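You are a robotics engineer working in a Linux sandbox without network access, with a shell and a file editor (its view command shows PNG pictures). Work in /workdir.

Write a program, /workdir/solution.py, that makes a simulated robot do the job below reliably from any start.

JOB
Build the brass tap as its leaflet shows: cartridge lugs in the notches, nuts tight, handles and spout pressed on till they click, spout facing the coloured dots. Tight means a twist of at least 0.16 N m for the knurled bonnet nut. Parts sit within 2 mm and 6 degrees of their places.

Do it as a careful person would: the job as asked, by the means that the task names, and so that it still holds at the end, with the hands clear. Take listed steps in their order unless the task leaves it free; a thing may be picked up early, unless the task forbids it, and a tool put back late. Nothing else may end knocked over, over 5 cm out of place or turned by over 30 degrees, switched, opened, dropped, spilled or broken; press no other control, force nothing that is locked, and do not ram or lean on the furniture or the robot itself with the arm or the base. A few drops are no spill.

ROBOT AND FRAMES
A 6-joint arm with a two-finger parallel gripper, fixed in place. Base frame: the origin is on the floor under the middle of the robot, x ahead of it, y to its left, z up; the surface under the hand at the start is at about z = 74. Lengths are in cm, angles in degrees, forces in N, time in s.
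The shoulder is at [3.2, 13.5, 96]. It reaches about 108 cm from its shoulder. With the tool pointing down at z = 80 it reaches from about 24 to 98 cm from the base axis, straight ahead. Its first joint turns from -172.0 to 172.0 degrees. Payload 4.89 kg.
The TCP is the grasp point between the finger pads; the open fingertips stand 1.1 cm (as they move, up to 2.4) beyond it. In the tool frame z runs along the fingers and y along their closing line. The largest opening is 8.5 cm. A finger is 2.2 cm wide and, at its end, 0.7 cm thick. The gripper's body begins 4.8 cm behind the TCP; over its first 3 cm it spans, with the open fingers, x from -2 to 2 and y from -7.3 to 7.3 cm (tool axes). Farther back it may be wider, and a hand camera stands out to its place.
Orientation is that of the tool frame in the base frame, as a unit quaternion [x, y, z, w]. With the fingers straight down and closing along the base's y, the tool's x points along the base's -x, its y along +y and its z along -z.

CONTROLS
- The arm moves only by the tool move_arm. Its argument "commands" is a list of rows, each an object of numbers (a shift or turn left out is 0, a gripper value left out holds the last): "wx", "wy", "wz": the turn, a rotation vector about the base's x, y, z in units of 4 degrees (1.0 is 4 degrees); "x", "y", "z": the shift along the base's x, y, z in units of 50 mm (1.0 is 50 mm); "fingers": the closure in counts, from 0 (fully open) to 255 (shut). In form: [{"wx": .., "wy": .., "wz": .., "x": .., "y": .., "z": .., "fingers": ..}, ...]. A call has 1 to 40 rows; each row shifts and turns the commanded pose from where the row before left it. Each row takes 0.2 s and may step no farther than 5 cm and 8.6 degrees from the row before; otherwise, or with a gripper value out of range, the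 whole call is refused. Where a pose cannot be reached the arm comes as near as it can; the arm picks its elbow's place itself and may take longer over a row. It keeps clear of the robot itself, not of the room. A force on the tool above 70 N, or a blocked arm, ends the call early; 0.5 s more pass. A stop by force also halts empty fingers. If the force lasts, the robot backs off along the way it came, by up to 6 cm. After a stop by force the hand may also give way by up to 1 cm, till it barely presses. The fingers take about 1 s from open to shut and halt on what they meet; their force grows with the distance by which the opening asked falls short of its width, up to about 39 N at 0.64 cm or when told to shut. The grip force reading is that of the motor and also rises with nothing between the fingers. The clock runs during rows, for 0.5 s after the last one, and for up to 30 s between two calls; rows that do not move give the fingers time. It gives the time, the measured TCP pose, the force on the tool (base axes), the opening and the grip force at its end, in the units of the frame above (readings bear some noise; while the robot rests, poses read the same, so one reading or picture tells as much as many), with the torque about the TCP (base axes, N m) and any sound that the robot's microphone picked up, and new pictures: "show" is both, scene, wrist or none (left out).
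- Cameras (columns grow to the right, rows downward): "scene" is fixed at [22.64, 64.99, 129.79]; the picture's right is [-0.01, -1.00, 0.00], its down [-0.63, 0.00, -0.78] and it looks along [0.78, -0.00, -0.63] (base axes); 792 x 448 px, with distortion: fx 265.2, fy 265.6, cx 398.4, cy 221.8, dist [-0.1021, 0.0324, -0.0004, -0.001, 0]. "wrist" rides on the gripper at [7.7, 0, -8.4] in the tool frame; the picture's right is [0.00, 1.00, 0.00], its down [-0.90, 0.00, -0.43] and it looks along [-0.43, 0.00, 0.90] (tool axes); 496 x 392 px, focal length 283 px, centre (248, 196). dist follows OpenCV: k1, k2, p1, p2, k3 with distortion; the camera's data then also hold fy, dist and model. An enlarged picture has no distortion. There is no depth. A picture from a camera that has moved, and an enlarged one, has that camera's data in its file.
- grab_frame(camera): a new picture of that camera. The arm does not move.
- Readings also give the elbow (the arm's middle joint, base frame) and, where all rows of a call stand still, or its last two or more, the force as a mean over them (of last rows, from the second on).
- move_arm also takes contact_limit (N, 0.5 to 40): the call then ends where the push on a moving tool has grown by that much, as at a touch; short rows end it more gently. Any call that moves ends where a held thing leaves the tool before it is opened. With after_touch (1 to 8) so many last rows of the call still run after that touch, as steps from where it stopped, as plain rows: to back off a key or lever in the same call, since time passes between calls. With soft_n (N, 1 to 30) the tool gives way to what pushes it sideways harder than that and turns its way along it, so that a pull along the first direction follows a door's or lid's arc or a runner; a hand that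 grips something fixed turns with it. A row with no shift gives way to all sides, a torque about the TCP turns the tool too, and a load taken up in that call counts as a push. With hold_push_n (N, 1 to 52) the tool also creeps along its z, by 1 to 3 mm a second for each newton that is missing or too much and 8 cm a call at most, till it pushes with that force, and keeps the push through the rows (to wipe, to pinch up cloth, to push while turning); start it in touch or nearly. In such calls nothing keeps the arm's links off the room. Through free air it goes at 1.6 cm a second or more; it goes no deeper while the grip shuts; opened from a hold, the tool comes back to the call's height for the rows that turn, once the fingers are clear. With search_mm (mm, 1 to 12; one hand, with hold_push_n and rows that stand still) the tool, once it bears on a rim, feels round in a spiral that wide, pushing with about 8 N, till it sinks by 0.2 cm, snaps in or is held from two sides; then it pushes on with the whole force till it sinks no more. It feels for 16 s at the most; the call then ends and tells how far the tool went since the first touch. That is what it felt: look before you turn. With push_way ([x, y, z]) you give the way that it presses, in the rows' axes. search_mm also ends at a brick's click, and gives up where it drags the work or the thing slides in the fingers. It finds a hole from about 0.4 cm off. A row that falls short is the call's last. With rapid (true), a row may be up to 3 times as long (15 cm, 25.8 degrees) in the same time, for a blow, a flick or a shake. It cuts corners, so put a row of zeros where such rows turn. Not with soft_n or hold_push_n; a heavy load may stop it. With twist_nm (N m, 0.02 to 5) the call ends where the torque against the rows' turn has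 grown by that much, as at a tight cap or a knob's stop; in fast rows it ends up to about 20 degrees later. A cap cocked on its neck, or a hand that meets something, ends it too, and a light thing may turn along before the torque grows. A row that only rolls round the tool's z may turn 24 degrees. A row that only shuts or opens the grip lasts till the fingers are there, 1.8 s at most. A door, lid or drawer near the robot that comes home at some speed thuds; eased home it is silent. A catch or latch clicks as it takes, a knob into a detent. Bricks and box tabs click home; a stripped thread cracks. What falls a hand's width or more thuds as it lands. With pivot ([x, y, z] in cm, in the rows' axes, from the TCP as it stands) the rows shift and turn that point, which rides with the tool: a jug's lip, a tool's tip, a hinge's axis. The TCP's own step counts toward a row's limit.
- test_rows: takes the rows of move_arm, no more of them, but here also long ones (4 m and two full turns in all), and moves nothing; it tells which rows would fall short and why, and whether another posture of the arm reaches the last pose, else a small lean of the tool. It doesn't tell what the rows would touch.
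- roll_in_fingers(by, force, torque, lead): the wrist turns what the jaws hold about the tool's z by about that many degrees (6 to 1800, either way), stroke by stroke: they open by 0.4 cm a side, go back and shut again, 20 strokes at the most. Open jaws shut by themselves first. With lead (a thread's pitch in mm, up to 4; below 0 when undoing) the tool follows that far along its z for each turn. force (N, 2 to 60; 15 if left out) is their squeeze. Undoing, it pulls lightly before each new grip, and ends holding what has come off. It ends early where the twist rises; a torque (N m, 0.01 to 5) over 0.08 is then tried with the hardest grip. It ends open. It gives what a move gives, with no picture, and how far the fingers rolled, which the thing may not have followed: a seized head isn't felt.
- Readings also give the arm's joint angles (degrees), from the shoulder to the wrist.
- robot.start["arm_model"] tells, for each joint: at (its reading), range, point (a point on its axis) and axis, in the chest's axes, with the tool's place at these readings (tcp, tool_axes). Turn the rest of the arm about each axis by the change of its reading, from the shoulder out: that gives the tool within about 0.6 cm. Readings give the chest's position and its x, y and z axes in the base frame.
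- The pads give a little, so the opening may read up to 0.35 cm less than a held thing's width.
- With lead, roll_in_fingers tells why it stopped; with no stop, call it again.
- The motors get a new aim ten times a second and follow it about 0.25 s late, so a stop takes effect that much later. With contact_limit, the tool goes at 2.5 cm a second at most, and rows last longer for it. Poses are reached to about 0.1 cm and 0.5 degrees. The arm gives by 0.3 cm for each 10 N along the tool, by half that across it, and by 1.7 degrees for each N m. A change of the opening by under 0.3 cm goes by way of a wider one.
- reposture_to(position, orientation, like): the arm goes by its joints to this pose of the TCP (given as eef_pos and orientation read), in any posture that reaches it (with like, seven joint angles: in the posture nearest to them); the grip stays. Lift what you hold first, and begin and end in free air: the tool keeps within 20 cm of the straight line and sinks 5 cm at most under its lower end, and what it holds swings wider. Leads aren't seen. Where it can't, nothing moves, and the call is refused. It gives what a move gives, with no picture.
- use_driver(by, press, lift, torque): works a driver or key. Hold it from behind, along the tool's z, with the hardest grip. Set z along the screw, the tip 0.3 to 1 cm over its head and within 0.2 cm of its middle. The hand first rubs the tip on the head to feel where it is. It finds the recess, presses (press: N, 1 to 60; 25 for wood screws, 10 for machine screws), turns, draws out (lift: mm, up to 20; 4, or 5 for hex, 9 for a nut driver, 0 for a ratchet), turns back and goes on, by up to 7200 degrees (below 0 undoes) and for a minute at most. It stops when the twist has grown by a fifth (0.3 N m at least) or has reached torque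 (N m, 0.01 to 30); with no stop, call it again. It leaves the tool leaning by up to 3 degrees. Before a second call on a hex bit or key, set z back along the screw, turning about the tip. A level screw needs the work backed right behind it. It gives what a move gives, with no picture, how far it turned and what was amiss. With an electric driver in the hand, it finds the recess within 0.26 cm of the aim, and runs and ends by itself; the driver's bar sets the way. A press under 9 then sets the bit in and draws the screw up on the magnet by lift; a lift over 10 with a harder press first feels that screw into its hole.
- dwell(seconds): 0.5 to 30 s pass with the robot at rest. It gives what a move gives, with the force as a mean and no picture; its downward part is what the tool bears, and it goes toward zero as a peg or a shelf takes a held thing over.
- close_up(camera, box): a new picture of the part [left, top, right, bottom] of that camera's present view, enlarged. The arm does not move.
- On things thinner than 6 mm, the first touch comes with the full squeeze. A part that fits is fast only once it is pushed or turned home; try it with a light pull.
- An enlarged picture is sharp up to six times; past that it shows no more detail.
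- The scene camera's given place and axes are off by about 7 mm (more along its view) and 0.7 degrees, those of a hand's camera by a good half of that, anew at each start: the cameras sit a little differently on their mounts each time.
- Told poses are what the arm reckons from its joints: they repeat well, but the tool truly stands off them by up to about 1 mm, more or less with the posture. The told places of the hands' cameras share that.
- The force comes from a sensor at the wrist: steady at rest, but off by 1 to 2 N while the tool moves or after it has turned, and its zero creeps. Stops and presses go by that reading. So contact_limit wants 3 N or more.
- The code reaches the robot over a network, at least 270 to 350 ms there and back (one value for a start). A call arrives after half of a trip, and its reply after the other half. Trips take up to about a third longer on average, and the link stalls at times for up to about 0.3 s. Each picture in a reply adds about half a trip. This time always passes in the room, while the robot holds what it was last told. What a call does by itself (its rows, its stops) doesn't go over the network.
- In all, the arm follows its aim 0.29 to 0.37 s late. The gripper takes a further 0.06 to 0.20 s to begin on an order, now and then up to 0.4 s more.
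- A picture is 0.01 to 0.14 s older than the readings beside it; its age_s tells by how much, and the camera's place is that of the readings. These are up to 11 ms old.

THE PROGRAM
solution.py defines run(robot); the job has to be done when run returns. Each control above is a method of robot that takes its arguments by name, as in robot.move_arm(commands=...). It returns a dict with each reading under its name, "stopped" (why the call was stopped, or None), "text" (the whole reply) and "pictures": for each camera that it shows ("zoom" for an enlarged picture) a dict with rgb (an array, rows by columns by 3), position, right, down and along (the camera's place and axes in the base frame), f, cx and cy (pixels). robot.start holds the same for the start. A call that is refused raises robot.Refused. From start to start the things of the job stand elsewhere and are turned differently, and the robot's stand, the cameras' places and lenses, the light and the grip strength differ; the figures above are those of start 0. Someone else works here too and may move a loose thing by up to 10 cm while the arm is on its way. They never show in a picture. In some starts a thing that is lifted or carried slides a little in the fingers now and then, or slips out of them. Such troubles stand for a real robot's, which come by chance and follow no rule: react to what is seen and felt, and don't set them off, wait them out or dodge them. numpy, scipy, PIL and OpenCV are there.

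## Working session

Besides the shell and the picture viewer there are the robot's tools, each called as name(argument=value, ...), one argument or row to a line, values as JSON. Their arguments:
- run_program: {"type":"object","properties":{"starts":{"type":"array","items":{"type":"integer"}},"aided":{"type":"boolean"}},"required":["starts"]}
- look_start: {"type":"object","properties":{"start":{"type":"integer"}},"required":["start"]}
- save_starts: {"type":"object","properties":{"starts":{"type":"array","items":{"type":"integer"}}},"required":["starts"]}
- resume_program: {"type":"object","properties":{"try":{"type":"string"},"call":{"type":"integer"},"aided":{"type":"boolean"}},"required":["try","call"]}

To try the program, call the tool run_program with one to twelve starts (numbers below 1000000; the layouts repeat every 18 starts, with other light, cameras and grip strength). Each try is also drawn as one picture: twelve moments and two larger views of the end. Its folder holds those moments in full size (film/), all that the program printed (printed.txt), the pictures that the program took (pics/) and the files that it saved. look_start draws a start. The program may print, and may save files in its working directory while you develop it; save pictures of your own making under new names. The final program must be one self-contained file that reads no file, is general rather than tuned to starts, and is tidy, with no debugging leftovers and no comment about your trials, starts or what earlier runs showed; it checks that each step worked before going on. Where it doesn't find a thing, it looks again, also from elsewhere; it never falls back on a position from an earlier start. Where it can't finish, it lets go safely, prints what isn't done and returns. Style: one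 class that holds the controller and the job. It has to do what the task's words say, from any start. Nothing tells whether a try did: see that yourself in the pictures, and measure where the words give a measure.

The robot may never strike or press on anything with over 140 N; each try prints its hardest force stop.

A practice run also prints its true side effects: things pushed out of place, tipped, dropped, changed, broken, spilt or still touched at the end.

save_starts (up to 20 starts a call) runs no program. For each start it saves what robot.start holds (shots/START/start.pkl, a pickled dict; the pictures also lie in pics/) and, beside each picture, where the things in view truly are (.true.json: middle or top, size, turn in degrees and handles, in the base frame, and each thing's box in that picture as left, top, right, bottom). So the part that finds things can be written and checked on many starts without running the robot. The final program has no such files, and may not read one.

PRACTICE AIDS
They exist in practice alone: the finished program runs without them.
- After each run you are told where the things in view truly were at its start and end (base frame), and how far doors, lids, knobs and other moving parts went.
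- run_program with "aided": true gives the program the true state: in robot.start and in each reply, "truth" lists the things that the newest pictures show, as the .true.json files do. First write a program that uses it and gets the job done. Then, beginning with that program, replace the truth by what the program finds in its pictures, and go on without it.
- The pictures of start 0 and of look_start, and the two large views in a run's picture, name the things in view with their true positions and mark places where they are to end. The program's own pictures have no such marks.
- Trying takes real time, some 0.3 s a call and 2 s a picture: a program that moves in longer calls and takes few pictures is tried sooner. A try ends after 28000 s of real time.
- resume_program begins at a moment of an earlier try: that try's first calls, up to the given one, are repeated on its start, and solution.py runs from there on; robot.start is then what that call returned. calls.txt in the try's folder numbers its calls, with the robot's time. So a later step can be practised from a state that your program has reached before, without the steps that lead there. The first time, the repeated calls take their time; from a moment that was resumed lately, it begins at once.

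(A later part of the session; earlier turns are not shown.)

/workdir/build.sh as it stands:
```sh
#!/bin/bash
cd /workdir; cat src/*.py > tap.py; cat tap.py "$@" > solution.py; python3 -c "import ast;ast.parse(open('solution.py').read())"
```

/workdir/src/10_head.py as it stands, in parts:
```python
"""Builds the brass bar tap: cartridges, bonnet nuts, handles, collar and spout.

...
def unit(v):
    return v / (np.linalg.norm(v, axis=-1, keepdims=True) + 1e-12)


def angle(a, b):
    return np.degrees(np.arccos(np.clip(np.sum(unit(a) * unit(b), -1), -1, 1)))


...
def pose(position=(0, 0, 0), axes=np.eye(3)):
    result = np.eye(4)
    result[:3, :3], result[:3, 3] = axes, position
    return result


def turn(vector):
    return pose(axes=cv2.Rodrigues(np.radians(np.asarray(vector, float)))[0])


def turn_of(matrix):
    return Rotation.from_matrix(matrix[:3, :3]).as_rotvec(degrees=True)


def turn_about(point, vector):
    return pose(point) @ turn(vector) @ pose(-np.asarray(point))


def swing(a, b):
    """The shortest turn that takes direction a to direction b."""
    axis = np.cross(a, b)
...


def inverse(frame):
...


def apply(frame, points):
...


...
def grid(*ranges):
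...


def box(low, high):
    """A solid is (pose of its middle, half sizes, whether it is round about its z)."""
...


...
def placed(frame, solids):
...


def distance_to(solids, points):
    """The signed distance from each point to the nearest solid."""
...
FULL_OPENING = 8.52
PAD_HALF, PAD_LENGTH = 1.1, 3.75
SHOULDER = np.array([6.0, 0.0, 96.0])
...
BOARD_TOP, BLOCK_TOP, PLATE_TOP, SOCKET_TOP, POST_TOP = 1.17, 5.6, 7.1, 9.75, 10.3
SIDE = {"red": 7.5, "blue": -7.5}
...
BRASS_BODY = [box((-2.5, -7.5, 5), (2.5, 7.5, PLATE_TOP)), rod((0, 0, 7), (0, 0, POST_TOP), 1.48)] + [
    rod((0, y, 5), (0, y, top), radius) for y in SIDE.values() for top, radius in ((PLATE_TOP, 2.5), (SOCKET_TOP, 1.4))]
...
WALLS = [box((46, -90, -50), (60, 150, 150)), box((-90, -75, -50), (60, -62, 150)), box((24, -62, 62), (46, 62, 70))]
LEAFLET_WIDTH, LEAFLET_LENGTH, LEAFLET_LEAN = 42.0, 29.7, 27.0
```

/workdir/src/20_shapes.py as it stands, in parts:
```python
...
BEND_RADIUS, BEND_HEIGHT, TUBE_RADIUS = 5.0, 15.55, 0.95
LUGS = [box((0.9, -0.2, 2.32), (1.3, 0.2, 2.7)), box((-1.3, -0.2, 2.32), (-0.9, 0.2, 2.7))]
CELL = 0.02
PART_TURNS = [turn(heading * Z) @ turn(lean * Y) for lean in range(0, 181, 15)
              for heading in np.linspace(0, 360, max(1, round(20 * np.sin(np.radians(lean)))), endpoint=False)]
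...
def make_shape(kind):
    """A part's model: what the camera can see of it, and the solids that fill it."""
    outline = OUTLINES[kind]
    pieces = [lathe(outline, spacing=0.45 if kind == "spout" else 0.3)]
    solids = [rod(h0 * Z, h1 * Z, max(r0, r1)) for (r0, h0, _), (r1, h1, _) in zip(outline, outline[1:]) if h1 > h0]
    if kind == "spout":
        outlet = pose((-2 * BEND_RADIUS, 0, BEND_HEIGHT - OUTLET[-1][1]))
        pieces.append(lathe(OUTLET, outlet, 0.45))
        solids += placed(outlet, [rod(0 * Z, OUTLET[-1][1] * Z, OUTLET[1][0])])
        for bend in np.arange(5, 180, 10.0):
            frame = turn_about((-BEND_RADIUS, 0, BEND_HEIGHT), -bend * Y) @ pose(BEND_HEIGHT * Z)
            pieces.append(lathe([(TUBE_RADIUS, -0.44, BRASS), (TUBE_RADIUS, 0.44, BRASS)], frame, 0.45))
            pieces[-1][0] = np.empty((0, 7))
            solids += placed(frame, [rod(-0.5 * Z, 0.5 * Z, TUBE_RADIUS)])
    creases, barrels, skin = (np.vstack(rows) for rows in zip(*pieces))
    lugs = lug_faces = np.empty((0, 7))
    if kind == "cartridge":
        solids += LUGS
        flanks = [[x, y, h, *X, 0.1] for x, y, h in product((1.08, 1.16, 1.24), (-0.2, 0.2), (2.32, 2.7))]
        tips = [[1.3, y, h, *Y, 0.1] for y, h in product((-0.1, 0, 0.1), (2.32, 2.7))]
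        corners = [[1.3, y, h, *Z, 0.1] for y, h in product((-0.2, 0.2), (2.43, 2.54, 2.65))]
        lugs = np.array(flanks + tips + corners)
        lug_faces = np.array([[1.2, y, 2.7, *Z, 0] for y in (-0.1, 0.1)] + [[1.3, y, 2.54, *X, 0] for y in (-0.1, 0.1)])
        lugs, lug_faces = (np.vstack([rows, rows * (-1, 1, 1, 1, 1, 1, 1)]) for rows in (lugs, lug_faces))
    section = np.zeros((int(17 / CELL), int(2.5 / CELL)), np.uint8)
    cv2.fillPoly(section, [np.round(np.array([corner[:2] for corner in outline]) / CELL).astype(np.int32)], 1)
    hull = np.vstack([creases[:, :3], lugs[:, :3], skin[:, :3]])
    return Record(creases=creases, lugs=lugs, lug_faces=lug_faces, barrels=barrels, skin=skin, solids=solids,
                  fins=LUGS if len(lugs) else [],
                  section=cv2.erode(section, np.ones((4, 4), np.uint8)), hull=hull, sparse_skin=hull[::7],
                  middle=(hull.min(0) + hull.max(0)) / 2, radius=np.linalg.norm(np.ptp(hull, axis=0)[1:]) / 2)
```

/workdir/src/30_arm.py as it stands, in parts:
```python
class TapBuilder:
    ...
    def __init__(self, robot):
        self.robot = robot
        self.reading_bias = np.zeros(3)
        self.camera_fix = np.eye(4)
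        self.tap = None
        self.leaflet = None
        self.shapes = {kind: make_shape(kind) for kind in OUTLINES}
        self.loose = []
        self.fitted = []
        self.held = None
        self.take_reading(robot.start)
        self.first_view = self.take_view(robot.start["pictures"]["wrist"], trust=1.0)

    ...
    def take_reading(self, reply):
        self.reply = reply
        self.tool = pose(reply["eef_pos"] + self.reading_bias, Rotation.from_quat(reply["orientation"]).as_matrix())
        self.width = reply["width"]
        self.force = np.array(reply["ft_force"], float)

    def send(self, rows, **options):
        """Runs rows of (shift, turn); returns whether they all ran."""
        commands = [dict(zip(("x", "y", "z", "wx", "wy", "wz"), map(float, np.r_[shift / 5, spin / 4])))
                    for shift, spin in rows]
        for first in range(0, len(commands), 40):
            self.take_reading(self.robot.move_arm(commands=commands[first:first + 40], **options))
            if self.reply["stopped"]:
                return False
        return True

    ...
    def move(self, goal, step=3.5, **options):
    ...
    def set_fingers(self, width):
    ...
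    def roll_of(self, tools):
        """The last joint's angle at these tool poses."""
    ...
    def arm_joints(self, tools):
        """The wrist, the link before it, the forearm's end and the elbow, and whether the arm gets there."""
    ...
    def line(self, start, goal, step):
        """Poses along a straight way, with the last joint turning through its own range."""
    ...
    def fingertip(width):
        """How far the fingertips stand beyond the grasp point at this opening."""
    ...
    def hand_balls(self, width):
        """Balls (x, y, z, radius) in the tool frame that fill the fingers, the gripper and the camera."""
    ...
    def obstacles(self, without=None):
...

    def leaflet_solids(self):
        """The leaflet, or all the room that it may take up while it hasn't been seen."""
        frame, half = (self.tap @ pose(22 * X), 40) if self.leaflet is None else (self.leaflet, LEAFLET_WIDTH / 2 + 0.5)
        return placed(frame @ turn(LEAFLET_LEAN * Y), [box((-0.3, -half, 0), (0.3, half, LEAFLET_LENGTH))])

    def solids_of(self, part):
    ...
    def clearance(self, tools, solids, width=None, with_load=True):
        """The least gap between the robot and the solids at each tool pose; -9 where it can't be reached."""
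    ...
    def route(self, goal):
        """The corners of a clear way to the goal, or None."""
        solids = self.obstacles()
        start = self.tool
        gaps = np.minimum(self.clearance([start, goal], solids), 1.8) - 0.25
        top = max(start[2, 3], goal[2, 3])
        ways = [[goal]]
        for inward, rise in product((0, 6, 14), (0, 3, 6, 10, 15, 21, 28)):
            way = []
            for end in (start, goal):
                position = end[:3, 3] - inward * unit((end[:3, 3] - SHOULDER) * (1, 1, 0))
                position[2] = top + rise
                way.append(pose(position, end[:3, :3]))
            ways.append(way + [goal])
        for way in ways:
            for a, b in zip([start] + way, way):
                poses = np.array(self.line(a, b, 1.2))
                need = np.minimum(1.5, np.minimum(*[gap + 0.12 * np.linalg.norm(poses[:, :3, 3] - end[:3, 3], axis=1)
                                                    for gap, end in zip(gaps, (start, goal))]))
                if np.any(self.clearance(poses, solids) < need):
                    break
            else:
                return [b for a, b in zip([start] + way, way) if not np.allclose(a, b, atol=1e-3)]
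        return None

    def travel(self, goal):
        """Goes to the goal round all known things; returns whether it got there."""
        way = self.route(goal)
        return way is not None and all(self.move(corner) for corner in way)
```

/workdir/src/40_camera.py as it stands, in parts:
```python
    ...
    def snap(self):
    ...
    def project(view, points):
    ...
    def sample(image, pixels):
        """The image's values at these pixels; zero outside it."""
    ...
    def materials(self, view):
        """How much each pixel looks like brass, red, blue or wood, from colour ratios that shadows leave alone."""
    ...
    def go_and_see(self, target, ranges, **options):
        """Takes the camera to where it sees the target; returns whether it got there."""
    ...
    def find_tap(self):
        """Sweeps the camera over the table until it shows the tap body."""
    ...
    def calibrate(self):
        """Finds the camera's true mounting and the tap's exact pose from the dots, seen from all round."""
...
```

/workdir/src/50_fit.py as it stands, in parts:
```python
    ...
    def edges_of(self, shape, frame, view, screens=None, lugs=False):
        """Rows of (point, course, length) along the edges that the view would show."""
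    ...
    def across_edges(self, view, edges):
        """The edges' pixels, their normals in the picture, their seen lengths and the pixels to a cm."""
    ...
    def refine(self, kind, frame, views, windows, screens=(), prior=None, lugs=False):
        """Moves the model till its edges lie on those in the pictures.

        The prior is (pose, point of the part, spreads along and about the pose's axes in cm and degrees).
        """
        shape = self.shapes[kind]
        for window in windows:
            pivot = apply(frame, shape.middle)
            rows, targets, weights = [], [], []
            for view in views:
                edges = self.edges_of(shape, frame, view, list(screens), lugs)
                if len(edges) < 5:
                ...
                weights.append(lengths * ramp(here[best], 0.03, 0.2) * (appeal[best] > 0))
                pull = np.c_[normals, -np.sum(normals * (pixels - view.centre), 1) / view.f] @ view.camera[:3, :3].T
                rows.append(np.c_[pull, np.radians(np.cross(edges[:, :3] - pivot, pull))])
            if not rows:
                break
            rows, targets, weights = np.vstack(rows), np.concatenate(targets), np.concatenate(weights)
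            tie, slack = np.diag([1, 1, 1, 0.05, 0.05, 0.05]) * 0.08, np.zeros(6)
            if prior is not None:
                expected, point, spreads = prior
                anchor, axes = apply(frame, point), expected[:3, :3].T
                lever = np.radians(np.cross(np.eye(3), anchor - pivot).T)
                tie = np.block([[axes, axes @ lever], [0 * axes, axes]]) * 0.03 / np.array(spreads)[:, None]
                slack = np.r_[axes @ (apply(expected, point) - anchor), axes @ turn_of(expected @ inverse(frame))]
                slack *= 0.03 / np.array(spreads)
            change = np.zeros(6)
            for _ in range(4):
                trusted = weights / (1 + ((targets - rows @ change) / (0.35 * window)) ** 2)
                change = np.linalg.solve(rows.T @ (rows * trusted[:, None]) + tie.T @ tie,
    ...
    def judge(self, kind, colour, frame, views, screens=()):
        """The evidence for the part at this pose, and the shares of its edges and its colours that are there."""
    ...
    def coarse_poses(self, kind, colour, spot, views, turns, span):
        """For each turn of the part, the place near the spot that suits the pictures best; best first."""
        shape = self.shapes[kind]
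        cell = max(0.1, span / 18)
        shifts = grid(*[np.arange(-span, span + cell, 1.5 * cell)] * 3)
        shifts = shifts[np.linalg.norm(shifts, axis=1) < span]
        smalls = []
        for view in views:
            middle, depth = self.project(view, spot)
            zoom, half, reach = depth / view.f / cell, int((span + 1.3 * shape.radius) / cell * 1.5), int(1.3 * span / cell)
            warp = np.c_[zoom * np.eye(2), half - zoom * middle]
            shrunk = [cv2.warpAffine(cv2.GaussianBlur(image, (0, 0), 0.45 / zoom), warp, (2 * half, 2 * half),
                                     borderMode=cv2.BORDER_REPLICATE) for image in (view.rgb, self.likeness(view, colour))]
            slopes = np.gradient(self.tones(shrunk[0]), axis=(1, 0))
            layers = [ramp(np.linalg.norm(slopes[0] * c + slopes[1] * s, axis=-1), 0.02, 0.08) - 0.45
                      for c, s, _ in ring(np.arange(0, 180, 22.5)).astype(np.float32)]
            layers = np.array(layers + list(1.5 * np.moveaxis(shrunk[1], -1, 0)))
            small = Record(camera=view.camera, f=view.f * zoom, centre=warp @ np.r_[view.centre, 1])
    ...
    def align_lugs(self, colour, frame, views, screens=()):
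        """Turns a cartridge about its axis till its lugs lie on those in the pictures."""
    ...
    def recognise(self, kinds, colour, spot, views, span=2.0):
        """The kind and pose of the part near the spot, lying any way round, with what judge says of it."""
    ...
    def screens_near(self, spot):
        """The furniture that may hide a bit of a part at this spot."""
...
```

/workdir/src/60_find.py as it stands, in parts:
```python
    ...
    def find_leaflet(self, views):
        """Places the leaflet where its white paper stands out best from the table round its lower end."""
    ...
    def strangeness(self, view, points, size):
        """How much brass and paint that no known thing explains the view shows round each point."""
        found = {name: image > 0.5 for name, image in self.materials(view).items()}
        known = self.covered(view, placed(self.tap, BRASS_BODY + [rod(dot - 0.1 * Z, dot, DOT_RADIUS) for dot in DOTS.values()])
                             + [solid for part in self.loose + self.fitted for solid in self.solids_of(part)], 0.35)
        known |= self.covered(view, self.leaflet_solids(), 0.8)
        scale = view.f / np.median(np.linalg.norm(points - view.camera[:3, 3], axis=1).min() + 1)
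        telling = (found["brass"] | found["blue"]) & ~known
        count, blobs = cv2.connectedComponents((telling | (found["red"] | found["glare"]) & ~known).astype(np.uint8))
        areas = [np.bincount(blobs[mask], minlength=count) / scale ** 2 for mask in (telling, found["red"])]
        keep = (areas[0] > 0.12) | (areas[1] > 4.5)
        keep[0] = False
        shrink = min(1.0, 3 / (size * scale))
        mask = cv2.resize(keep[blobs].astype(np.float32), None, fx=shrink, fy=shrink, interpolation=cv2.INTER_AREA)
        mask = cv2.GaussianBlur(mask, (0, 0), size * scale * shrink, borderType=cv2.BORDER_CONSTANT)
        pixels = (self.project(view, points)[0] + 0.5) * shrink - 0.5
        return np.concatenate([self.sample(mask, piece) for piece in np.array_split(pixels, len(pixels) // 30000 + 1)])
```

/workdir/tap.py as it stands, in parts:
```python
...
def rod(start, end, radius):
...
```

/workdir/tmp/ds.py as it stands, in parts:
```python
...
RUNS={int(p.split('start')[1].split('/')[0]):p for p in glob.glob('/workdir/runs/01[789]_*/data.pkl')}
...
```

```bash
cd /workdir && export OMP_NUM_THREADS=1 OPENBLAS_NUM_THREADS=1 && python3 - <<'E'
def sub(p,*pairs):
    s=open(p).read()
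    for a,b in pairs:
        assert a in s,(p,a); s=s.replace(a,b)
    open(p,'w').write(s)
sub('src/10_head.py',('''LEAFLET_WIDTH, LEAFLET_LENGTH, LEAFLET_LEAN = 42.0, 29.7, 27.0
''','''LEAFLET_WIDTH, LEAFLET_LENGTH, LEAFLET_LEAN, LEAFLET_DEPTH = 42.0, 29.7, 27.0, 19.3
CLUTTER_TOP = 7.4
CLUTTER = box((-35.5, -62, 0), (46, 62, CLUTTER_TOP))
STATIONS = [(2, -26), (2, 0), (2, 28), (15, 30), (15, 3), (15, -24)]
OUTER_STATIONS = [(-14, -24), (-14, 0), (-14, 24), (-6, 47), (16, 47), (28, 34), (28, -34), (6, -46)]
'''))
sub('src/20_shapes.py',('''middle=(hull.min(0) + hull.max(0)) / 2, radius=np.linalg.norm(np.ptp(hull, axis=0)[1:]) / 2)''',
'''height=hull[:, 2].max(), middle=middle, radius=np.linalg.norm(hull - middle, axis=1).max())'''),
('''    return Record(creases''','''    middle = np.array([-BEND_RADIUS, 0, BEND_HEIGHT + 1]) if kind == "spout" else hull[:, 2].max() / 2 * Z
    return Record(creases'''),
('''CELL = 0.02
''','''# Where a part is held: its width there, and from which height to which.
GRIPS = {"cartridge": (1.5, 2.85, 4.0), "nut": (3.66, 0.25, 1.4), "handle": (3.76, 0.7, 2.3),
         "collar": (4.6, 0.18, 0.9), "spout": (1.9, 9.2, 11.6)}
# The heights of a part's foot in the tap frame: where it meets the tap, where it comes to rest, and at the end.
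LEVELS = {"cartridge": (SOCKET_TOP, 7.4, 7.1), "nut": (12.7, 9.1, 8.6), "handle": (12.7, 10.42, 10.42),
          "collar": (POST_TOP, 7.1, 7.1), "spout": (POST_TOP, 7.5, 7.5)}
STEPS = [("cartridge", "red"), ("cartridge", "blue"), ("nut", "red"), ("nut", "blue"), ("handle", "red"),
         ("handle", "blue"), ("collar", None), ("spout", None)]
PAINTED = ("cartridge", "handle")
NUT_TORQUE, NUT_PITCH_MM = 0.25, 1.5
CELL = 0.02
'''))
sub('src/30_arm.py',('''        return placed(frame @ turn(LEAFLET_LEAN * Y), [box((-0.3, -half, 0), (0.3, half, LEAFLET_LENGTH))])
''','''        prop = [box((0.52 * top, -half, top - 5), (LEAFLET_DEPTH, half, top)) for top in range(5, 26, 5)]
        return placed(frame, prop + placed(turn(LEAFLET_LEAN * Y), [box((-0.3, -half, 0), (0.3, half, LEAFLET_LENGTH))]))
'''),
('''    def leaflet_solids''','''    def keep_out(self):
        """The obstacles, and the layer over the table in which a loose part may stand unseen."""
        return self.obstacles() + ([] if self.tap is None else placed(self.tap, [CLUTTER]))

    def leaflet_solids'''),
('''        solids = self.obstacles()
        start = self.tool''','''        solids = self.keep_out()
        start = self.tool'''),
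('''        self.force = np.array(reply["ft_force"], float)
''','''        self.force = np.array(reply["ft_force"], float)
        self.clicked = self.clicked or any(word in str(reply.get("heard")) for word in ("snap", "click"))
        if self.held and "left the tool" in (reply["stopped"] or ""):
            self.lose_hold()

    def lose_hold(self):
        kind, self.held = self.held.kind, None
        raise RuntimeError(f"the {kind} left the fingers")
'''),
('''        self.held = None
        self.take''','''        self.held = None
        self.clicked = False
        self.take'''),
('''        return way is not None and all(self.move(corner) for corner in way)
''','''        if way is not None and not all(self.move(corner) for corner in way):
            raise RuntimeError(f"the arm was stopped: {self.reply['stopped']}")
        return way is not None

    def withdraw(self, least=3.0):
        """Backs the hand and its load out of the layer of loose parts by the clearest straight way."""
        balls = self.hand_balls(self.width)
        lowest = np.min(apply(self.tool, balls[:, :3])[:, 2] - balls[:, 3])
        if self.held:
            lowest = min(lowest, apply(self.tool @ self.held.in_hand, self.shapes[self.held.kind].hull)[:, 2].min())
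        rise = max(least, self.tap[2, 3] + CLUTTER_TOP + 1 - lowest)
        back = -self.tool[:3, 2]
        ways = [[pose(t * rise * way / way[2]) @ self.tool for t in np.linspace(0.15, 1, 10)]
                for way in (Z, Z + back, back, back - 0.5 * unit((self.tool[:3, 3] - SHOULDER) * (1, 1, 0)))]
        gaps = [min(self.clearance(way, self.obstacles()).min(), 0.4) - 0.1 * rank for rank, way in enumerate(ways)]
        goal = ways[int(np.argmax(gaps))][-1]
        self.move(pose((goal - self.tool)[:3, 3] * min(1, 2.5 / rise)) @ self.tool, step=0.9)
        self.move(goal, step=2.5)
'''))
sub('src/40_camera.py',('''        solids = self.obstacles()
        screens = [solid for solid in solids if distance_to([solid], target) > 1.5]''','''        solids = self.keep_out()
        screens = [solid for solid in self.obstacles() if distance_to([solid], target) > 1.5]'''))
sub('src/50_fit.py',('''        The prior is (pose, point of the part, spreads along and about the pose's axes in cm and degrees).''',
'''        The prior is (pose, point of the part, frame, spreads along and about that frame's axes).'''),
('''                expected, point, spreads = prior
                anchor, axes = apply(frame, point), expected[:3, :3].T''','''                expected, point, basis, spreads = prior
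                anchor, axes = apply(frame, point), basis[:3, :3].T'''),
('int((span + 1.3 * shape.radius) / cell * 1.5)','int((span + shape.radius) / cell * 1.5)'))
s=open('src/60_find.py').read()
s=s.replace("view.f / np.median(np.linalg.norm(points - view.camera[:3, 3], axis=1).min() + 1)","view.f / (np.linalg.norm(points - view.camera[:3, 3], axis=1).min() + 1)")
s+='''
    def survey(self, stations):
        """Looks over these places of the table and takes a close look at everything new there."""
        views = [self.snap() for x, y in stations
                 if self.go_and_see(apply(self.tap, (x, y, BOARD_TOP)), (33, 36, 40), slant=14, rows=(130,))]
        if self.leaflet is None:
            self.find_leaflet(views)
        ground = apply(self.tap, grid(np.arange(-30, 44, 0.4), np.arange(-58, 58, 0.4), (2.4,)))
        for size, least in ((4.0, 0.16), (1.2, 0.09)):
            untried = np.ones(len(ground))
            for _ in range(14 * bool(views)):
                if size > 2 and any(part.kind == "spout" for part in self.loose + self.fitted):
                    break
                strange = np.max([self.strangeness(view, ground, size) for view in views], 0) * untried
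                if strange.max() < least:
                    break
                spot = ground[strange.argmax()]
                untried *= np.linalg.norm(ground - spot, axis=1) > 2 * size
                self.inspect(spot, size)

    def inspect(self, spot, size):
        """Looks at the thing near a spot from two or three sides and adds it to the loose parts."""
        big, views = size > 2, []
        for slant in (15, 35, 40):
            if not self.go_and_see(spot, (30, 34, 38) if big else (19, 22, 26, 30), avoid=views, slant=slant):
                continue
            views.append(self.zoom(spot, 4.5 * size))
            if len(views) < 3:
                around = spot * (1, 1, 0) + grid(*[np.arange(-3, 3.1, 0.25) * size] * 2, self.tap[2, 3] + np.arange(1, 12, 0.5))
                strange = np.min([self.strangeness(view, around, size) for view in views], 0)
                if strange.max() < 0.06:
                    return
                spot = around[np.argmax(strange / (1 + (np.linalg.norm(around - spot, axis=1) / (5 * size)) ** 2))]
            if len(views) > 1:
                part = self.identify(spot, views, big)
                if part and (big or len(views) == 3 or angle(part.pose[:3, 2], Z) < 4):
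                    self.add_loose(part)
                    return

    def identify(self, spot, views, big):
        """The part that explains the pictures of a spot best, or None if none does."""
        sorts = [(["spout"] if big else ["nut", "collar"], None)]
        near = spot + grid(*[np.arange(-2.4, 2.5, 0.4)] * 2, (0,))
        for colour in () if big else SIDE:
            if any(self.sample(self.materials(view)[colour], self.project(view, near)[0]).sum() > 1.5 for view in views):
                sorts.append((PAINTED, colour))
        found = [(*self.recognise(kinds, colour, spot, views, 5.0 if big else 2.2), colour) for kinds, colour in sorts]
        kind, frame, verdict, colour = max(found, key=lambda entry: entry[2][0])
        return Record(kind=kind, colour=colour, pose=self.settled(kind, frame)) if self.convincing(verdict) else None

    @staticmethod
    def convincing(verdict):
        return verdict[1] > 0.62 and verdict[2] > 0.2

    def settled(self, kind, frame):
        """The pose made exact where the part stands flat on the table or the board."""
        middle = self.shapes[kind].middle
        for level in self.tap[2, 3] + np.array([0, BOARD_TOP]):
            if angle(frame[:3, 2], Z) < 4 and abs(frame[2, 3] - level) < 0.2:
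                frame = turn_about(apply(frame, middle), swing(frame[:3, 2], Z)) @ frame
                frame[2, 3] = (frame[2, 3] + level) / 2
        return frame

    def add_loose(self, part):
        middle = apply(part.pose, self.shapes[part.kind].middle)
        self.loose = [other for other in self.loose
                      if np.linalg.norm(apply(other.pose, self.shapes[other.kind].middle) - middle) > 1.5] + [part]

    def forget(self, part):
        self.loose = [other for other in self.loose if other is not part]

    def matching(self, kind, side):
        return [part for part in self.loose if part.kind == kind and part.colour in (side, None)]

    def look_for(self, steps, rounds):
        """Surveys round after round of stations until the parts for these steps are all known."""
        for stations in rounds:
            if all(len(self.matching(kind, side)) >= (1 if kind in PAINTED else sum(kind == other for other, _ in steps))
                   for kind, side in steps):
                return
            self.survey(stations)
'''
open('src/60_find.py','w').write(s)
E
cat > src/70_handle.py <<'E'

    # ------------------------------------------------------------------ picking up and putting down

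    def holds_for(self, kind):
        """Ways to hold a part: (tool pose in its frame, lean of the tool from its axis, length held)."""
        width, low, high = GRIPS[kind]
        tip, height = self.fingertip(width), self.shapes[kind].height
        axis = np.arange(low, high, 0.05)[:, None] * Z
        ways = [(np.eye(4), low, lean) for lean in ((-45, -35, -55) if kind == "spout" else (0, 15, -15, 30, -30, 45, -45, 55, -55))]
        if kind in ("nut", "handle", "collar"):
            ways += [(pose(height * Z) @ turn(180 * Y), 0.25, lean) for lean in (40, -40, 50, -50)]
        holds = []
        for (frame, floor, lean), aside in product(ways, (0, -0.35, 0.35, -0.7, 0.7)):
            slope = np.radians(lean)
            hold = frame @ pose((aside, 0, floor + PAD_HALF * abs(np.sin(slope)))) @ turn((180 + lean) * Y) @ pose(-tip * Z)
            local = apply(inverse(hold), axis)
            length = 0.05 * np.sum((np.abs(local[:, 0]) < PAD_HALF) & (local[:, 2] < tip))
            if length > 0.45 and (lean or not aside):
                holds.append((hold, angle(hold[:3, 2], -Z), length))
        return holds

    def hover_for(self, tools, width):
        """How far back along its axis the hand is out of the layer of loose parts."""
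        balls = self.hand_balls(width)
        lowest = np.min(tools[:, 2, :3] @ balls[:, :3].T + tools[:, 2, 3:] - balls[:, 3], 1)
        return np.maximum(6.0, (self.tap[2, 3] + CLUTTER_TOP + 0.6 - lowest) / np.maximum(-tools[:, 2, 2], 0.3))

    def plan_grips(self, part):
        """Clear grips as (tool pose in the part's frame, opening), best first."""
        width = GRIPS[part.kind][0]
        level = np.degrees(np.arctan2(part.pose[2, 1], part.pose[2, 0]))
        spins = {"spout": [90, 270, 70, 110, 250, 290], "cartridge": [0, 180, 12, -12, 168, 192]}.get(part.kind, [])
        if part.kind != "spout":
            spins += list((level + np.arange(0, 360, 15)) % 360)
        options = [(turn(spin * Z) @ hold, lean, length, spin) for (hold, lean, length), spin in product(self.holds_for(part.kind), spins)]
        grips, leans, lengths, spins = (np.array(column) for column in zip(*options))
        tools = part.pose @ grips
        tilts = angle(tools[:, :3, 2], -Z)
        costs = 2 * np.maximum(tilts - 42, 0) + np.abs(self.roll_of(tools)) / 14 - 20 * np.minimum(lengths, 1.2)
        askew = np.abs((spins + 90) % 180 - 90)
        if part.kind == "spout":
            costs += np.abs(leans - 45) + 90 - askew
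        else:
            costs += 0.6 * np.minimum(leans, 130) + 2 * np.maximum(np.minimum(leans, 180 - leans) - 45, 0) + 60 * (leans > 1)
            costs += (part.kind == "cartridge") * np.where(askew < 25, askew / 2, 12 + 60 * (leans < 1))
        usable = self.arm_joints(tools)[4]
        grips, tools, costs = grips[usable], tools[usable], costs[usable]
        solids, plans = self.obstacles(without=part), []
        for opening, surcharge in ((width + 2.0, 0), (width + 0.8, 8)):
            backs = self.hover_for(tools, opening)
            gaps = self.clearance(tools, solids, width)
            for share, needed in ((0, 0.03), (0.1, 0.1), (0.25, 0.2), (0.5, 0.3), (0.75, 0.3), (1, 0.5)):
                alive = np.flatnonzero(gaps > 0.03)
                backed = tools[alive].copy()
                backed[:, :3, 3] -= backed[:, :3, 2] * backs[alive, None] * share
                gap = self.clearance(backed, solids, opening)
                gaps[alive] = np.where(gap < needed, -1, gap if share == 0.1 else np.minimum(gaps[alive], gap))
            plans += [(cost + surcharge - 25 * min(gap, 0.8), grip, opening)
                      for cost, gap, grip in zip(costs, gaps, grips) if gap > 0.03]
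        for _, grip, opening in sorted(plans, key=lambda plan: plan[0]):
            load = Record(kind=part.kind, in_hand=inverse(grip))
            if self.ways_to_seat(load, None) if part.kind == "spout" else self.fit_to_mount(load) or self.way_to_stand(load, part):
                yield grip, opening

    @staticmethod
    def fit_to_mount(part):
        """Whether the part sits in the hand so that it can go on the tap without a new grip."""
        upright = angle(part.in_hand[:3, 2], -Z) < (4 if part.kind == "nut" else 9)
        return part.kind == "spout" or upright and (part.kind != "cartridge" or abs(part.in_hand[0, 0]) > 0.8)

    def pick_up(self, part):
        """Grips a loose part, after a last look from just above it, and lifts it."""
        shape, width = self.shapes[part.kind], GRIPS[part.kind][0]
        for (grip, opening), _ in zip(self.plan_grips(part), range(8)):
            tool = part.pose @ grip
            if self.travel(tool @ pose(-self.hover_for(tool[None], opening)[0] * Z)):
                break
        else:
            self.forget(part)
            raise RuntimeError(f"there is no clear way to the {part.kind}")
        self.set_fingers(max(opening, 6.5))
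        view = self.zoom(apply(part.pose, 6 * Z if part.kind == "spout" else shape.middle), 9 if part.kind == "spout" else 4.5)
        screens = self.screens_near(part.pose[:3, 3])
        prior = (part.pose, shape.middle, np.eye(4), (0.3, 0.3, 0.02, 0.3, 0.3, 2))
        seen = self.refine(part.kind, part.pose, [view], (0.25, 0.15, 0.1, 0.07, 0.05), screens, prior, lugs=True)
        if not self.convincing(self.judge(part.kind, part.colour, seen, [view], screens)) or np.abs(seen - part.pose).max() > 0.5:
            self.forget(part)
            raise RuntimeError(f"the {part.kind} is no longer where it was seen")
        part.pose = seen
        self.set_fingers(opening)
        tool = part.pose @ grip
        self.move(tool @ pose(-4.5 * Z), step=2)
        if not self.move(tool, step=0.45, contact_limit=6) and np.linalg.norm((tool - self.tool)[:3, 3]) > 0.25:
            self.forget(part)
            raise RuntimeError(f"the fingers met something on the way to the {part.kind}")
        self.set_fingers(0)
        self.forget(part)
        if abs(self.width - width + 0.08) > 0.35:
            self.set_fingers(opening)
            raise RuntimeError(f"the fingers did not close on the {part.kind} as planned")
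        part.in_hand, self.held = inverse(grip), part
        self.withdraw()
        self.look_in_hand(part)

    def look_in_hand(self, part):
        """Measures how the held part sits between the fingers."""
        shape = self.shapes[part.kind]
        width, low, high = GRIPS[part.kind]
        if self.width < width - 0.6:
            self.lose_hold()
        sight = 2.5 * Z if part.kind == "spout" else shape.middle
        view = self.zoom(apply(self.tool @ part.in_hand, sight), 4.5 if part.kind == "spout" else 3.3)
        expected, pinch = view.tool @ part.in_hand, (low + high) / 2 * Z
        found = []
        for shifts, pitches, spreads in (([(0, 0, 0)], [0], (0.3, 0.1, 0.06, 1, 2, 6)),
                                         (grid((-0.5, 0, 0.5), (0,), (-0.5, 0, 0.5, 1)), (-12, 0, 12), (1, 0.1, 1, 1.5, 10, 6))):
            for shift, pitch in product(shifts, pitches):
                frame = pose(view.tool[:3, :3] @ shift) @ turn_about(apply(expected, pinch), pitch * view.tool[:3, 1]) @ expected
                frame = self.refine(part.kind, frame, [view], (0.35, 0.25, 0.15, 0.1, 0.07, 0.05), (), (expected, pinch, view.tool, spreads))
                found.append((self.judge(part.kind, part.colour, frame, [view]), frame, spreads))
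            verdict, frame, spreads = max(found, key=lambda entry: entry[0][0])
            if verdict[1] > 0.75 and verdict[2] > 0.2:
                break
        if part.kind == "cartridge":
            frame = self.align_lugs(part.colour, frame, [view])
            frame = self.refine(part.kind, frame, [view], (0.05, 0.05, 0.04), (), (frame, pinch, view.tool, spreads), lugs=True)
        if self.convincing(verdict):
            part.in_hand = inverse(view.tool) @ frame
        return self.convincing(verdict)

    def way_to_stand(self, load, part=None):
        """A tool pose that puts the load on a free bit of the board, upright or else on its side, or None."""
        axis = load.in_hand[:3, 2]
        up = axis if angle(axis, -Z) < 62 else unit(axis[2] * axis - Z)
        level = turn(swing(up, Z))
        points = apply(level @ load.in_hand, self.shapes[load.kind].hull)
        foot = np.r_[points[:, :2].mean(0), points[:, 2].min()]
        solids = self.obstacles(without=part)
        spots = apply(self.tap, grid(range(-5, 18, 2), range(-33, 34, 2), (BOARD_TOP,)))
        room = distance_to(solids[2:], spots + Z)
        reach = np.linalg.norm((spots - SHOULDER)[:, :2], axis=1)
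        costs = np.maximum(reach - 72, 0) + np.linalg.norm(spots - self.tool[:3, 3], axis=1) / 12 - 3 * np.minimum(room, 7)
        for spot in spots[np.argsort(costs)[:12]]:
            tools = np.array([pose(spot) @ turn(spin * Z) @ pose(-foot) @ level for spin in range(0, 360, 20)])
            gaps = np.min([self.clearance(pose(rise * Z) @ tools, solids, GRIPS[load.kind][0] + 1.5, False)
                           for rise in (0.5, 4, 8)], 0)
            if gaps.max() > 0.55:
                return tools[np.argmax(np.where(gaps > 0.55, 5 * np.minimum(gaps, 0.8) - np.abs(self.roll_of(tools)) / 90, -99))]
        return None

    def put_down(self, part):
        """Stands the held part on the board and lets go of it."""
        tool = self.way_to_stand(part)
        if tool is None or not self.travel(pose(CLUTTER_TOP * Z) @ tool):
            raise RuntimeError(f"there is no place to put the {part.kind} down")
        if self.move(pose(1.5 * Z) @ tool, step=0.5, contact_limit=6):
            self.move(pose(-1.0 * Z) @ tool, step=0.1, contact_limit=3.5)
        self.let_go(part)

    def let_go(self, part):
        part.pose, self.held = self.tool @ part.in_hand, None
        self.set_fingers(GRIPS[part.kind][0] + 1.6)
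        self.withdraw(6.0)
E
cat > src/80_job.py <<'E'

    # ------------------------------------------------------------------ the assembly

    def seat_of(self, kind, side):
        return self.tap @ pose((0, SIDE.get(side, 0), LEVELS[kind][2])) @ turn((kind == "cartridge") * 90 * Z)

    def foot_level(self, part):
        return (self.tool @ part.in_hand)[2, 3] - self.tap[2, 3]

    def ways_to_seat(self, part, side):
        """The part's final poses for which the hand has room, best first."""
        spins = {"cartridge": (0, 180), "spout": (0,)}.get(part.kind, range(0, 360, 15))
        seats = np.array([self.seat_of(part.kind, side) @ turn(spin * Z) for spin in spins])
        tools = seats @ inverse(part.in_hand)
        solids = [solid for solid in self.obstacles() if distance_to([solid], seats[0, :3, 3]) > 2.6]
        gaps = np.min([self.clearance(pose(rise * Z) @ tools, solids, GRIPS[part.kind][0] + 1.6, False) for rise in (0, 3, 6)], 0)
        costs = np.abs(self.roll_of(tools)) / 60 - np.minimum(gaps, 2)
        return [seats[i] for i in np.argsort(costs) if gaps[i] > 0.3]

    def lower_onto_tap(self, part, side):
        """Takes the held part over its place and lowers it until it rests there."""
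        meets, rests, home = LEVELS[part.kind]

        def tool_for(level):
            return pose((level - home) * Z) @ seat @ inverse(part.in_hand)

        for seat in self.ways_to_seat(part, side)[:4]:
            if self.travel(tool_for(meets + 2.5)):
                break
        else:
            raise RuntimeError(f"there is no clear way to the place of the {part.kind}")
        if not self.look_in_hand(part) or not self.fit_to_mount(part):
            raise RuntimeError(f"the {part.kind} has shifted in the fingers")
        self.clicked = False
        self.move(tool_for(meets + 0.6), step=0.7)
        self.move(tool_for(home - 0.4), step=0.14, contact_limit=5)
        for _ in range(3):
            if self.foot_level(part) < rests + 0.22 or self.clicked:
                return
            self.feel_for_hole()
        raise RuntimeError(f"the {part.kind} does not go down to its place")

    def feel_for_hole(self):
        self.take_reading(self.robot.move_arm(commands=[{}] * 10, hold_push_n=11, search_mm=4, push_way=[0, 0, -1]))

    def press(self, force, rows=(), **options):
        self.send(list(rows) or [(0 * Z, 0 * Z)] * 5, hold_push_n=force, **options)

    def drop_lugs(self, part):
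        """Turns the cartridge to and fro under a light push until its lugs sink into the notches."""
        home, turned = LEVELS["cartridge"][2], 0
        for goal in (0, 3, 6, 9, 3, -3, -6, -9, -12, -15, -6, 3, 12, 15):
            if self.foot_level(part) < home + 0.14:
                return
            steps = max(abs(goal - turned) // 3, 1) * 2
            self.press(5, [(0 * Z, (goal - turned) / steps * Z)] * steps + [(0 * Z, 0 * Z)] * 2)
            turned = goal

    def screw_down(self, part):
        """Runs the nut down its thread and tightens it; returns whether it came tight at the thread's end."""
        seat = self.seat_of("nut", part.side)
        level = self.tool[2, 3]
        part.pose, self.held = seat, None
        self.set_fingers(GRIPS["nut"][0] + 1.0)
        upright = turn_about(self.tool[:3, 3], swing(self.tool[:3, 2], -Z)) @ self.tool
        upright[:2, 3] = seat[:2, 3]
        self.move(pose(0.6 * Z) @ upright)
        self.move(pose((level - upright[2, 3]) * Z) @ upright)
        for _ in range(3):
            self.take_reading(self.robot.roll_in_fingers(by=1440, force=20, torque=NUT_TORQUE, lead=NUT_PITCH_MM))
            if self.reply["stopped"]:
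                break
        self.withdraw(6.0)
        return "torque" in (self.reply["stopped"] or "")

    def mount(self, part, side):
        part.side = side
        self.lower_onto_tap(part, side)
        if part.kind == "nut":
            return self.screw_down(part)
        if part.kind == "cartridge":
            self.drop_lugs(part)
        elif part.kind != "collar":
            self.move(pose(-0.6 * Z) @ self.tool, step=0.06, contact_limit=6)
        self.let_go(part)
        return part.kind in ("cartridge", "collar") or self.clicked

    def check_seat(self, part, side):
        """Measures a mounted part from two sides; returns whether it sits in its place."""
        seat, views = self.seat_of(part.kind, side), []
        shape = self.shapes[part.kind]
        big = part.kind == "spout"
        middle = apply(seat, shape.height * 0.7 * Z - big * BEND_RADIUS * X)
        self.fitted.append(part)
        try:
            self.set_fingers(FULL_OPENING)
            for slant in (45, 45):
                if self.go_and_see(middle, (28, 32) if big else (17, 20, 24), avoid=views, slant=slant):
                    views.append(self.zoom(middle, 13 if big else 3.8))
        finally:
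            self.fitted.pop()
        screens = placed(self.tap, BRASS_BODY[:1] + BRASS_BODY[2:] * (part.kind == "cartridge")) + [
            solid for other in self.fitted if other.side != side or big for solid in self.solids_of(other)]
        frame = self.refine(part.kind, part.pose, views, (0.4, 0.3, 0.2, 0.15, 0.1, 0.07, 0.05), screens)
        verdict = self.judge(part.kind, part.colour, frame, views, screens)
        part.pose = frame
        error = inverse(seat) @ frame
        self.report(part, error, verdict, views, screens)
        return self.convincing(verdict) and np.abs(error[:3, 3]).max() < 0.2 and angle(error[:3, 2], Z) < 4

    def report(self, *_):
        pass

    def fit_part(self, kind, side):
        """One try at a step of the leaflet."""
        near = [tuple(apply(inverse(self.tap), self.tool[:3, 3])[:2])]
        self.look_for([(kind, side)], (near, STATIONS, OUTER_STATIONS))
        parts = self.matching(kind, side)
        if not parts:
            raise RuntimeError(f"the {kind} is nowhere to be seen")
        part = min(parts, key=lambda part: angle(part.pose[:3, 2], Z))
        for _ in range(4):
            self.pick_up(part)
            if self.fit_to_mount(part):
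                break
            self.put_down(part)
            self.set_fingers(FULL_OPENING)
            self.inspect(apply(part.pose, self.shapes[kind].middle), 1.2)
            if not self.matching(kind, side):
                raise RuntimeError(f"the {kind} is not where it was put")
            part = self.matching(kind, side)[-1]
        done = self.mount(part, side)
        self.check_seat(part, side)
        self.fitted.append(part)

    def build(self):
        if not (self.find_tap() and self.calibrate()):
            print("Not done: the tap body wasn't found.")
            return
        self.look_for(STEPS, (STATIONS, STATIONS, OUTER_STATIONS))
        for kind, side in STEPS:
            for _ in range(6):
                try:
                    self.fit_part(kind, side)
                    break
                except RuntimeError as trouble:
                    print("Setback:", trouble)
                    if self.held:
                        self.withdraw()
                        self.put_down(self.held)
                    else:
                        self.withdraw()
                    self.set_fingers(FULL_OPENING)
            else:
                print("Not done:", kind, side)
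                return
E
cat > dev/debug.py <<'E'


import pickle, time, traceback
LOG = open('log.txt', 'w')
def log(*a): print(*a, file=LOG, flush=True)
def r2(a, n=2): return np.round(np.asarray(a, float), n).tolist()
class Spy:
    def __init__(s, robot): s.r = robot; s.start = robot.start; s.Refused = robot.Refused; s.truth = robot.start.get('truth'); s.n = 0
    def __getattr__(s, n):
        def f(**k):
            r = getattr(s.r, n)(**k); s.n += 1
            if r.get('truth') and r['pictures']: s.truth = r['truth']
            extra = [l for l in r['text'].splitlines() if l.startswith(('heard', 'stopped', 'the tool went', 'fingers rolled', 'note', 'row'))]
            log('  %d %s t%.0f' % (s.n, n, r['time_s']), {a: b for a, b in k.items() if a != 'commands'}, len(k.get('commands', [])), r2(r['eef_pos']), 'F', r2(r['ft_force'], 1), 'T', r2(r['torque']), 'w', r['width'], extra or '')
            return r
        return f
class Dev(TapBuilder):
    saved = []
    def draw(s, name, kind, F, views, screens=()):
        ims = []
        for v in views:
            im = v.rgb.copy(); e = s.edges_of(s.shapes[kind], F, v, list(screens), True)
            if len(e):
                px, n, L, sc = s.across_edges(v, e)
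                for p, nn, l, q in zip(px, n, L, sc):
                    t = nn[::-1] * (1, -1) * l * q * .25
                    cv2.line(im, tuple(np.round((p - t) * 16).astype(int)), tuple(np.round((p + t) * 16).astype(int)), (0, 255, 0), 1, cv2.LINE_AA, 4)
            ims.append(im)
        if ims: cv2.imwrite('v%03d_%s_%s.jpg' % (s.robot.n, name, kind), np.hstack(ims)[..., ::-1])
    def strip(s, v): return dict(jpg=cv2.imencode('.png', v.rgb)[1], told=v.told, camera=v.camera, f=v.f, centre=v.centre, tool=v.tool, width=v.width)
    def zoom(s, *a): s.last = super().zoom(*a); return s.last
    def true_of(s, kind, F):
        c = apply(F, s.shapes[kind].middle); ts = [t for t in s.robot.truth or [] if kind in t['name'] and (kind != 'spout' or 'collar' not in t['name'])]
        return min(ts, key=lambda t: np.linalg.norm(c - t['centre'])) if ts else None
    def look_in_hand(s, part):
        before = part.in_hand.copy(); ok = super().look_in_hand(part); v = s.last; F = v.tool @ part.in_hand; t = s.true_of(part.kind, F)
        s.saved.append(dict(what='hand', kind=part.kind, colour=part.colour, before=before, after=part.in_hand.copy(), view=s.strip(v), truth=t, tap=s.tap, n=s.robot.n))
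        s.draw('hand', part.kind, F, [v])
        log('HAND', part.kind, ok, r2(s.judge(part.kind, part.colour, F, [v])), 'shift', r2((part.in_hand - before)[:3, 3]), 'turn', r2(turn_of(part.in_hand @ inverse(before)), 1), 'vs truth', t and (r2(apply(F, s.shapes[part.kind].middle) - t['centre']), t['tilt'], t['yaw'], r2(np.degrees(np.arctan2(F[1, 0], F[0, 0])), 1)))
        return ok
    def report(s, part, error, verdict, views, screens):
        s.draw('seat', part.kind, part.pose, views, screens)
        s.saved.append(dict(what='seat', kind=part.kind, colour=part.colour, side=part.side, pose=part.pose.copy(), views=[s.strip(v) for v in views], screens=screens, truth=s.true_of(part.kind, part.pose), tap=s.tap, n=s.robot.n))
        log('SEAT', part.kind, r2(error[:3, 3]), 'tilt', r2(angle(error[:3, 2], Z), 1), 'yaw', r2(np.degrees(np.arctan2(error[1, 0], error[0, 0])), 1), r2(verdict), s.true_of(part.kind, part.pose))
    def identify(s, spot, views, big):
        p = super().identify(spot, views, big)
        log('IDENT', r2(apply(inverse(s.tap), spot), 1), len(views), p and (p.kind, p.colour, r2(angle(p.pose[:3, 2], Z), 1)))
        if p is None: s.saved.append(dict(what='unknown', spot=spot, views=[s.strip(v) for v in views], tap=s.tap, n=s.robot.n))
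        return p
def traced(name):
    inner = getattr(Dev, name)
    def f(s, *a, **k):
        log(name.upper(), *[getattr(x, 'kind', x) if not isinstance(x, np.ndarray) else r2(x, 1) for x in a])
        r = inner(s, *a, **k)
        if name in ('lower_onto_tap', 'drop_lugs'): log('LEVEL', r2(s.foot_level(a[0])), 'off', r2(apply(inverse(s.tap), (s.tool @ a[0].in_hand)[:3, 3])[:2]))
        return r
    setattr(Dev, name, f)
for name in 'survey inspect pick_up put_down lower_onto_tap feel_for_hole drop_lugs screw_down let_go check_seat fit_part withdraw'.split(): traced(name)
def run(robot):
    b = Dev(Spy(robot)); t0 = time.process_time()
    try: b.build()
    except Exception: traceback.print_exc(limit=-3)
    pickle.dump(b.saved, open('saved.pkl', 'wb')); log('cpu', time.process_time() - t0)
E
./build.sh dev/debug.py; cd tmp; cat > t9.py <<'E'
from ds import *
import time
fits={}; [fits.update(pickle.load(open(f,'rb'))) for f in ('fits_18.pkl','fits_27.pkl')]
for s in sorted(RUNS):
    b,D=load(s); b.find_leaflet(D['survey']); msg=str(s); t=time.time()
    b.loose=[Record(kind=fits[s,i][0],colour=p['colour'],pose=b.settled(fits[s,i][0],fits[s,i][1])) for i,p in enumerate(D['parts']) if fits[s,i][2][0]>10]
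    for kind,side in STEPS:
        ps=b.matching(kind,side)
        if not ps: continue
        p=min(ps,key=lambda part: angle(part.pose[:3, 2], Z)); g=next(b.plan_grips(p),None); b.forget(p)
        if g is None: msg+=' | %s NONE'%kind; continue
        tool=p.pose@g[0]; ld=Record(kind=kind,in_hand=inverse(g[0]))
        gap=b.clearance(tool@pose(-.7*Z),b.obstacles(),g[1])[0]
        if not b.fit_to_mount(ld) or angle(tool[:3,2],-Z)>5 and kind!='spout' or gap<.7 or not b.ways_to_seat(ld,side):
            msg+=' | %s %s lean%.0f tilt%.0f roll%.0f open%.1f gap%.2f %s'%(kind,'' if b.fit_to_mount(ld) else 'STAGE',angle(g[0][:3,2],-Z),angle(tool[:3,2],-Z),b.roll_of(tool),g[1]-GRIPS[kind][0],gap,'' if b.ways_to_seat(ld,side) else 'noseat')
        b.fitted.append(Record(kind=kind,pose=b.seat_of(kind,side)))
    print(msg,'%.0fs'%(time.time()-t))
E
python3 t9.py
```

```text
18 | collar  lean0 tilt21 roll-21 open2.0 gap0.90  25s
19 21sTraceback (most recent call last):
  File "/workdir/tmp/t9.py", line 10, in <module>
    p=min(ps,key=lambda part: angle(part.pose[:3, 2], Z)); g=next(b.plan_grips(p),None); b.forget(p)
                                                             ~~~~^^^^^^^^^^^^^^^^^^^^^^
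  File "/workdir/tap.py", line 1004, in plan_grips
    if self.ways_to_seat(load, None) if part.kind == "spout" else self.fit_to_mount(load) or self.way_to_stand(load, part):
                                                                                             ~~~~~~~~~~~~~~~~~^^^^^^^^^^^^
ValueError: The truth value of an array with more than one element is ambiguous. Use a.any() or a.all()
```

```bash
cd /workdir && export OMP_NUM_THREADS=1 OPENBLAS_NUM_THREADS=1 && cat > tmp/ed.py <<'E'
def sub(p,*pairs):
    p='/workdir/'+p; s=open(p).read()
    for a,b in pairs:
        assert s.count(a)==1,(p,s.count(a),a); s=s.replace(a,b)
    open(p,'w').write(s)
def between(p,a,b,new):
    p='/workdir/'+p; s=open(p).read(); i=s.index(a); j=s.index(b,i) if b else len(s); open(p,'w').write(s[:i]+new+s[j:])
E
PYTHONPATH=tmp python3 - <<'E'
from ed import *
sub('src/20_shapes.py',('''    solids = [rod(h0 * Z, h1 * Z, max(r0, r1)) for (r0, h0, _), (r1, h1, _) in zip(outline, outline[1:]) if h1 > h0]
''','''    solids = [rod(low * Z, high * Z, radius) for low, high, radius in BULK[kind]]
'''),('''            solids += placed(frame, [rod(-0.5 * Z, 0.5 * Z, TUBE_RADIUS)])
''','''            if bend % 30 == 15:
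                solids += placed(frame, [rod(-1.55 * Z, 1.55 * Z, TUBE_RADIUS + 0.1)])
'''),('''# Where a part is held''','''# The cylinders that fill a part: from which height to which, and their radius.
BULK = {"cartridge": [(0, 2.7, 1.01), (2.7, 4.12, 0.75), (4.1, 5.6, 0.4)], "nut": [(0, 1.6, 1.83)],
        "handle": [(0, 3.1, 1.88)], "collar": [(0, 1.2, 2.3), (1.2, 2.1, 2.1)],
        "spout": [(0, BEND_HEIGHT, TUBE_RADIUS), (2.85, 4.2, 1.72)]}
# Where a part is held'''))
between('src/70_handle.py','        usable = self.arm_joints(tools)[4]','    @staticmethod\n    def fit_to_mount','''        order = [i for i in np.argsort(costs + 1000 * ~self.arm_joints(tools)[4]) if tilts[i] < 63]
        solids = self.obstacles(without=part)
        for first in range(0, len(order), 120):
            batch = order[first:first + 120]
            plans = [(cost + surcharge - 25 * min(gap, 0.8), grip, width + spare)
                     for spare, surcharge in ((2.0, 0), (0.8, 8))
                     for cost, grip, gap in zip(costs[batch], grips[batch], self.room_to_grip(tools[batch], solids, width, spare))
                     if gap > 0]
            for _, grip, opening in sorted(plans, key=lambda plan: plan[0]):
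                if self.can_go_on(Record(kind=part.kind, in_hand=inverse(grip)), part):
                    yield grip, opening

    def room_to_grip(self, tools, solids, width, spare):
        """The gap that the open hand keeps on its way in to each grip; negative where it is blocked."""
        backs = self.hover_for(tools, width + spare)
        gaps = self.clearance(tools, solids, width) - 0.03
        for share, needed in ((0, 0.03), (0.1, 0.1), (0.25, 0.2), (0.5, 0.3), (0.75, 0.3), (1, 0.5)):
            alive = np.flatnonzero(gaps > 0)
            backed = tools[alive]
            backed[:, :3, 3] -= backed[:, :3, 2] * backs[alive, None] * share
            gap = self.clearance(backed, solids, width + spare)
            gaps[alive] = np.where(gap < needed, -1, gap if share <= 0.1 else np.minimum(gaps[alive], gap))
        return gaps

    def can_go_on(self, load, part):
        """Whether a part that is held like this can be mounted, or else put down for a better grip."""
        if part.kind == "spout":
            return bool(self.ways_to_seat(load, None))
        return self.fit_to_mount(load) or self.way_to_stand(load, part) is not None

''')
E
./build.sh dev/debug.py; cd tmp; python3 t9.py
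```

```text
18 | collar  lean0 tilt21 roll-21 open2.0 gap0.90  3s
19 3s
20 | cartridge STAGE lean15 tilt15 roll28 open2.0 gap2.66  | nut STAGE lean15 tilt15 roll-3 open2.0 gap1.21  | collar STAGE lean15 tilt1 roll-22 open2.0 gap1.20  2s
21 3s
22 | cartridge NONE | nut  lean0 tilt21 roll-1 open2.0 gap1.04  | handle STAGE lean45 tilt46 roll39 open2.0 gap1.02  2s
23 3s
24 3s
25 | nut  lean0 tilt33 roll17 open2.0 gap0.84  3s
26 | handle STAGE lean130 tilt41 roll-75 open2.0 gap1.27 noseat 3s
27 3s
28 | cartridge STAGE lean30 tilt30 roll6 open2.0 gap2.35  | nut  lean0 tilt21 roll7 open2.0 gap1.08  2s
29 | nut  lean0 tilt0 roll14 open2.0 gap0.67  | handle STAGE lean30 tilt30 roll5 open2.0 gap1.53  3s
30 | handle STAGE lean15 tilt4 roll2 open2.0 gap1.14  3s
31 | cartridge NONE 2s
32 | handle  lean0 tilt25 roll-5 open2.0 gap1.05  3s
33 | nut  lean0 tilt21 roll-2 open2.0 gap0.85  | nut  lean0 tilt23 roll-5 open2.0 gap1.11  3s
34 3s
35 | nut STAGE lean30 tilt21 roll-6 open2.0 gap0.84  3s
```

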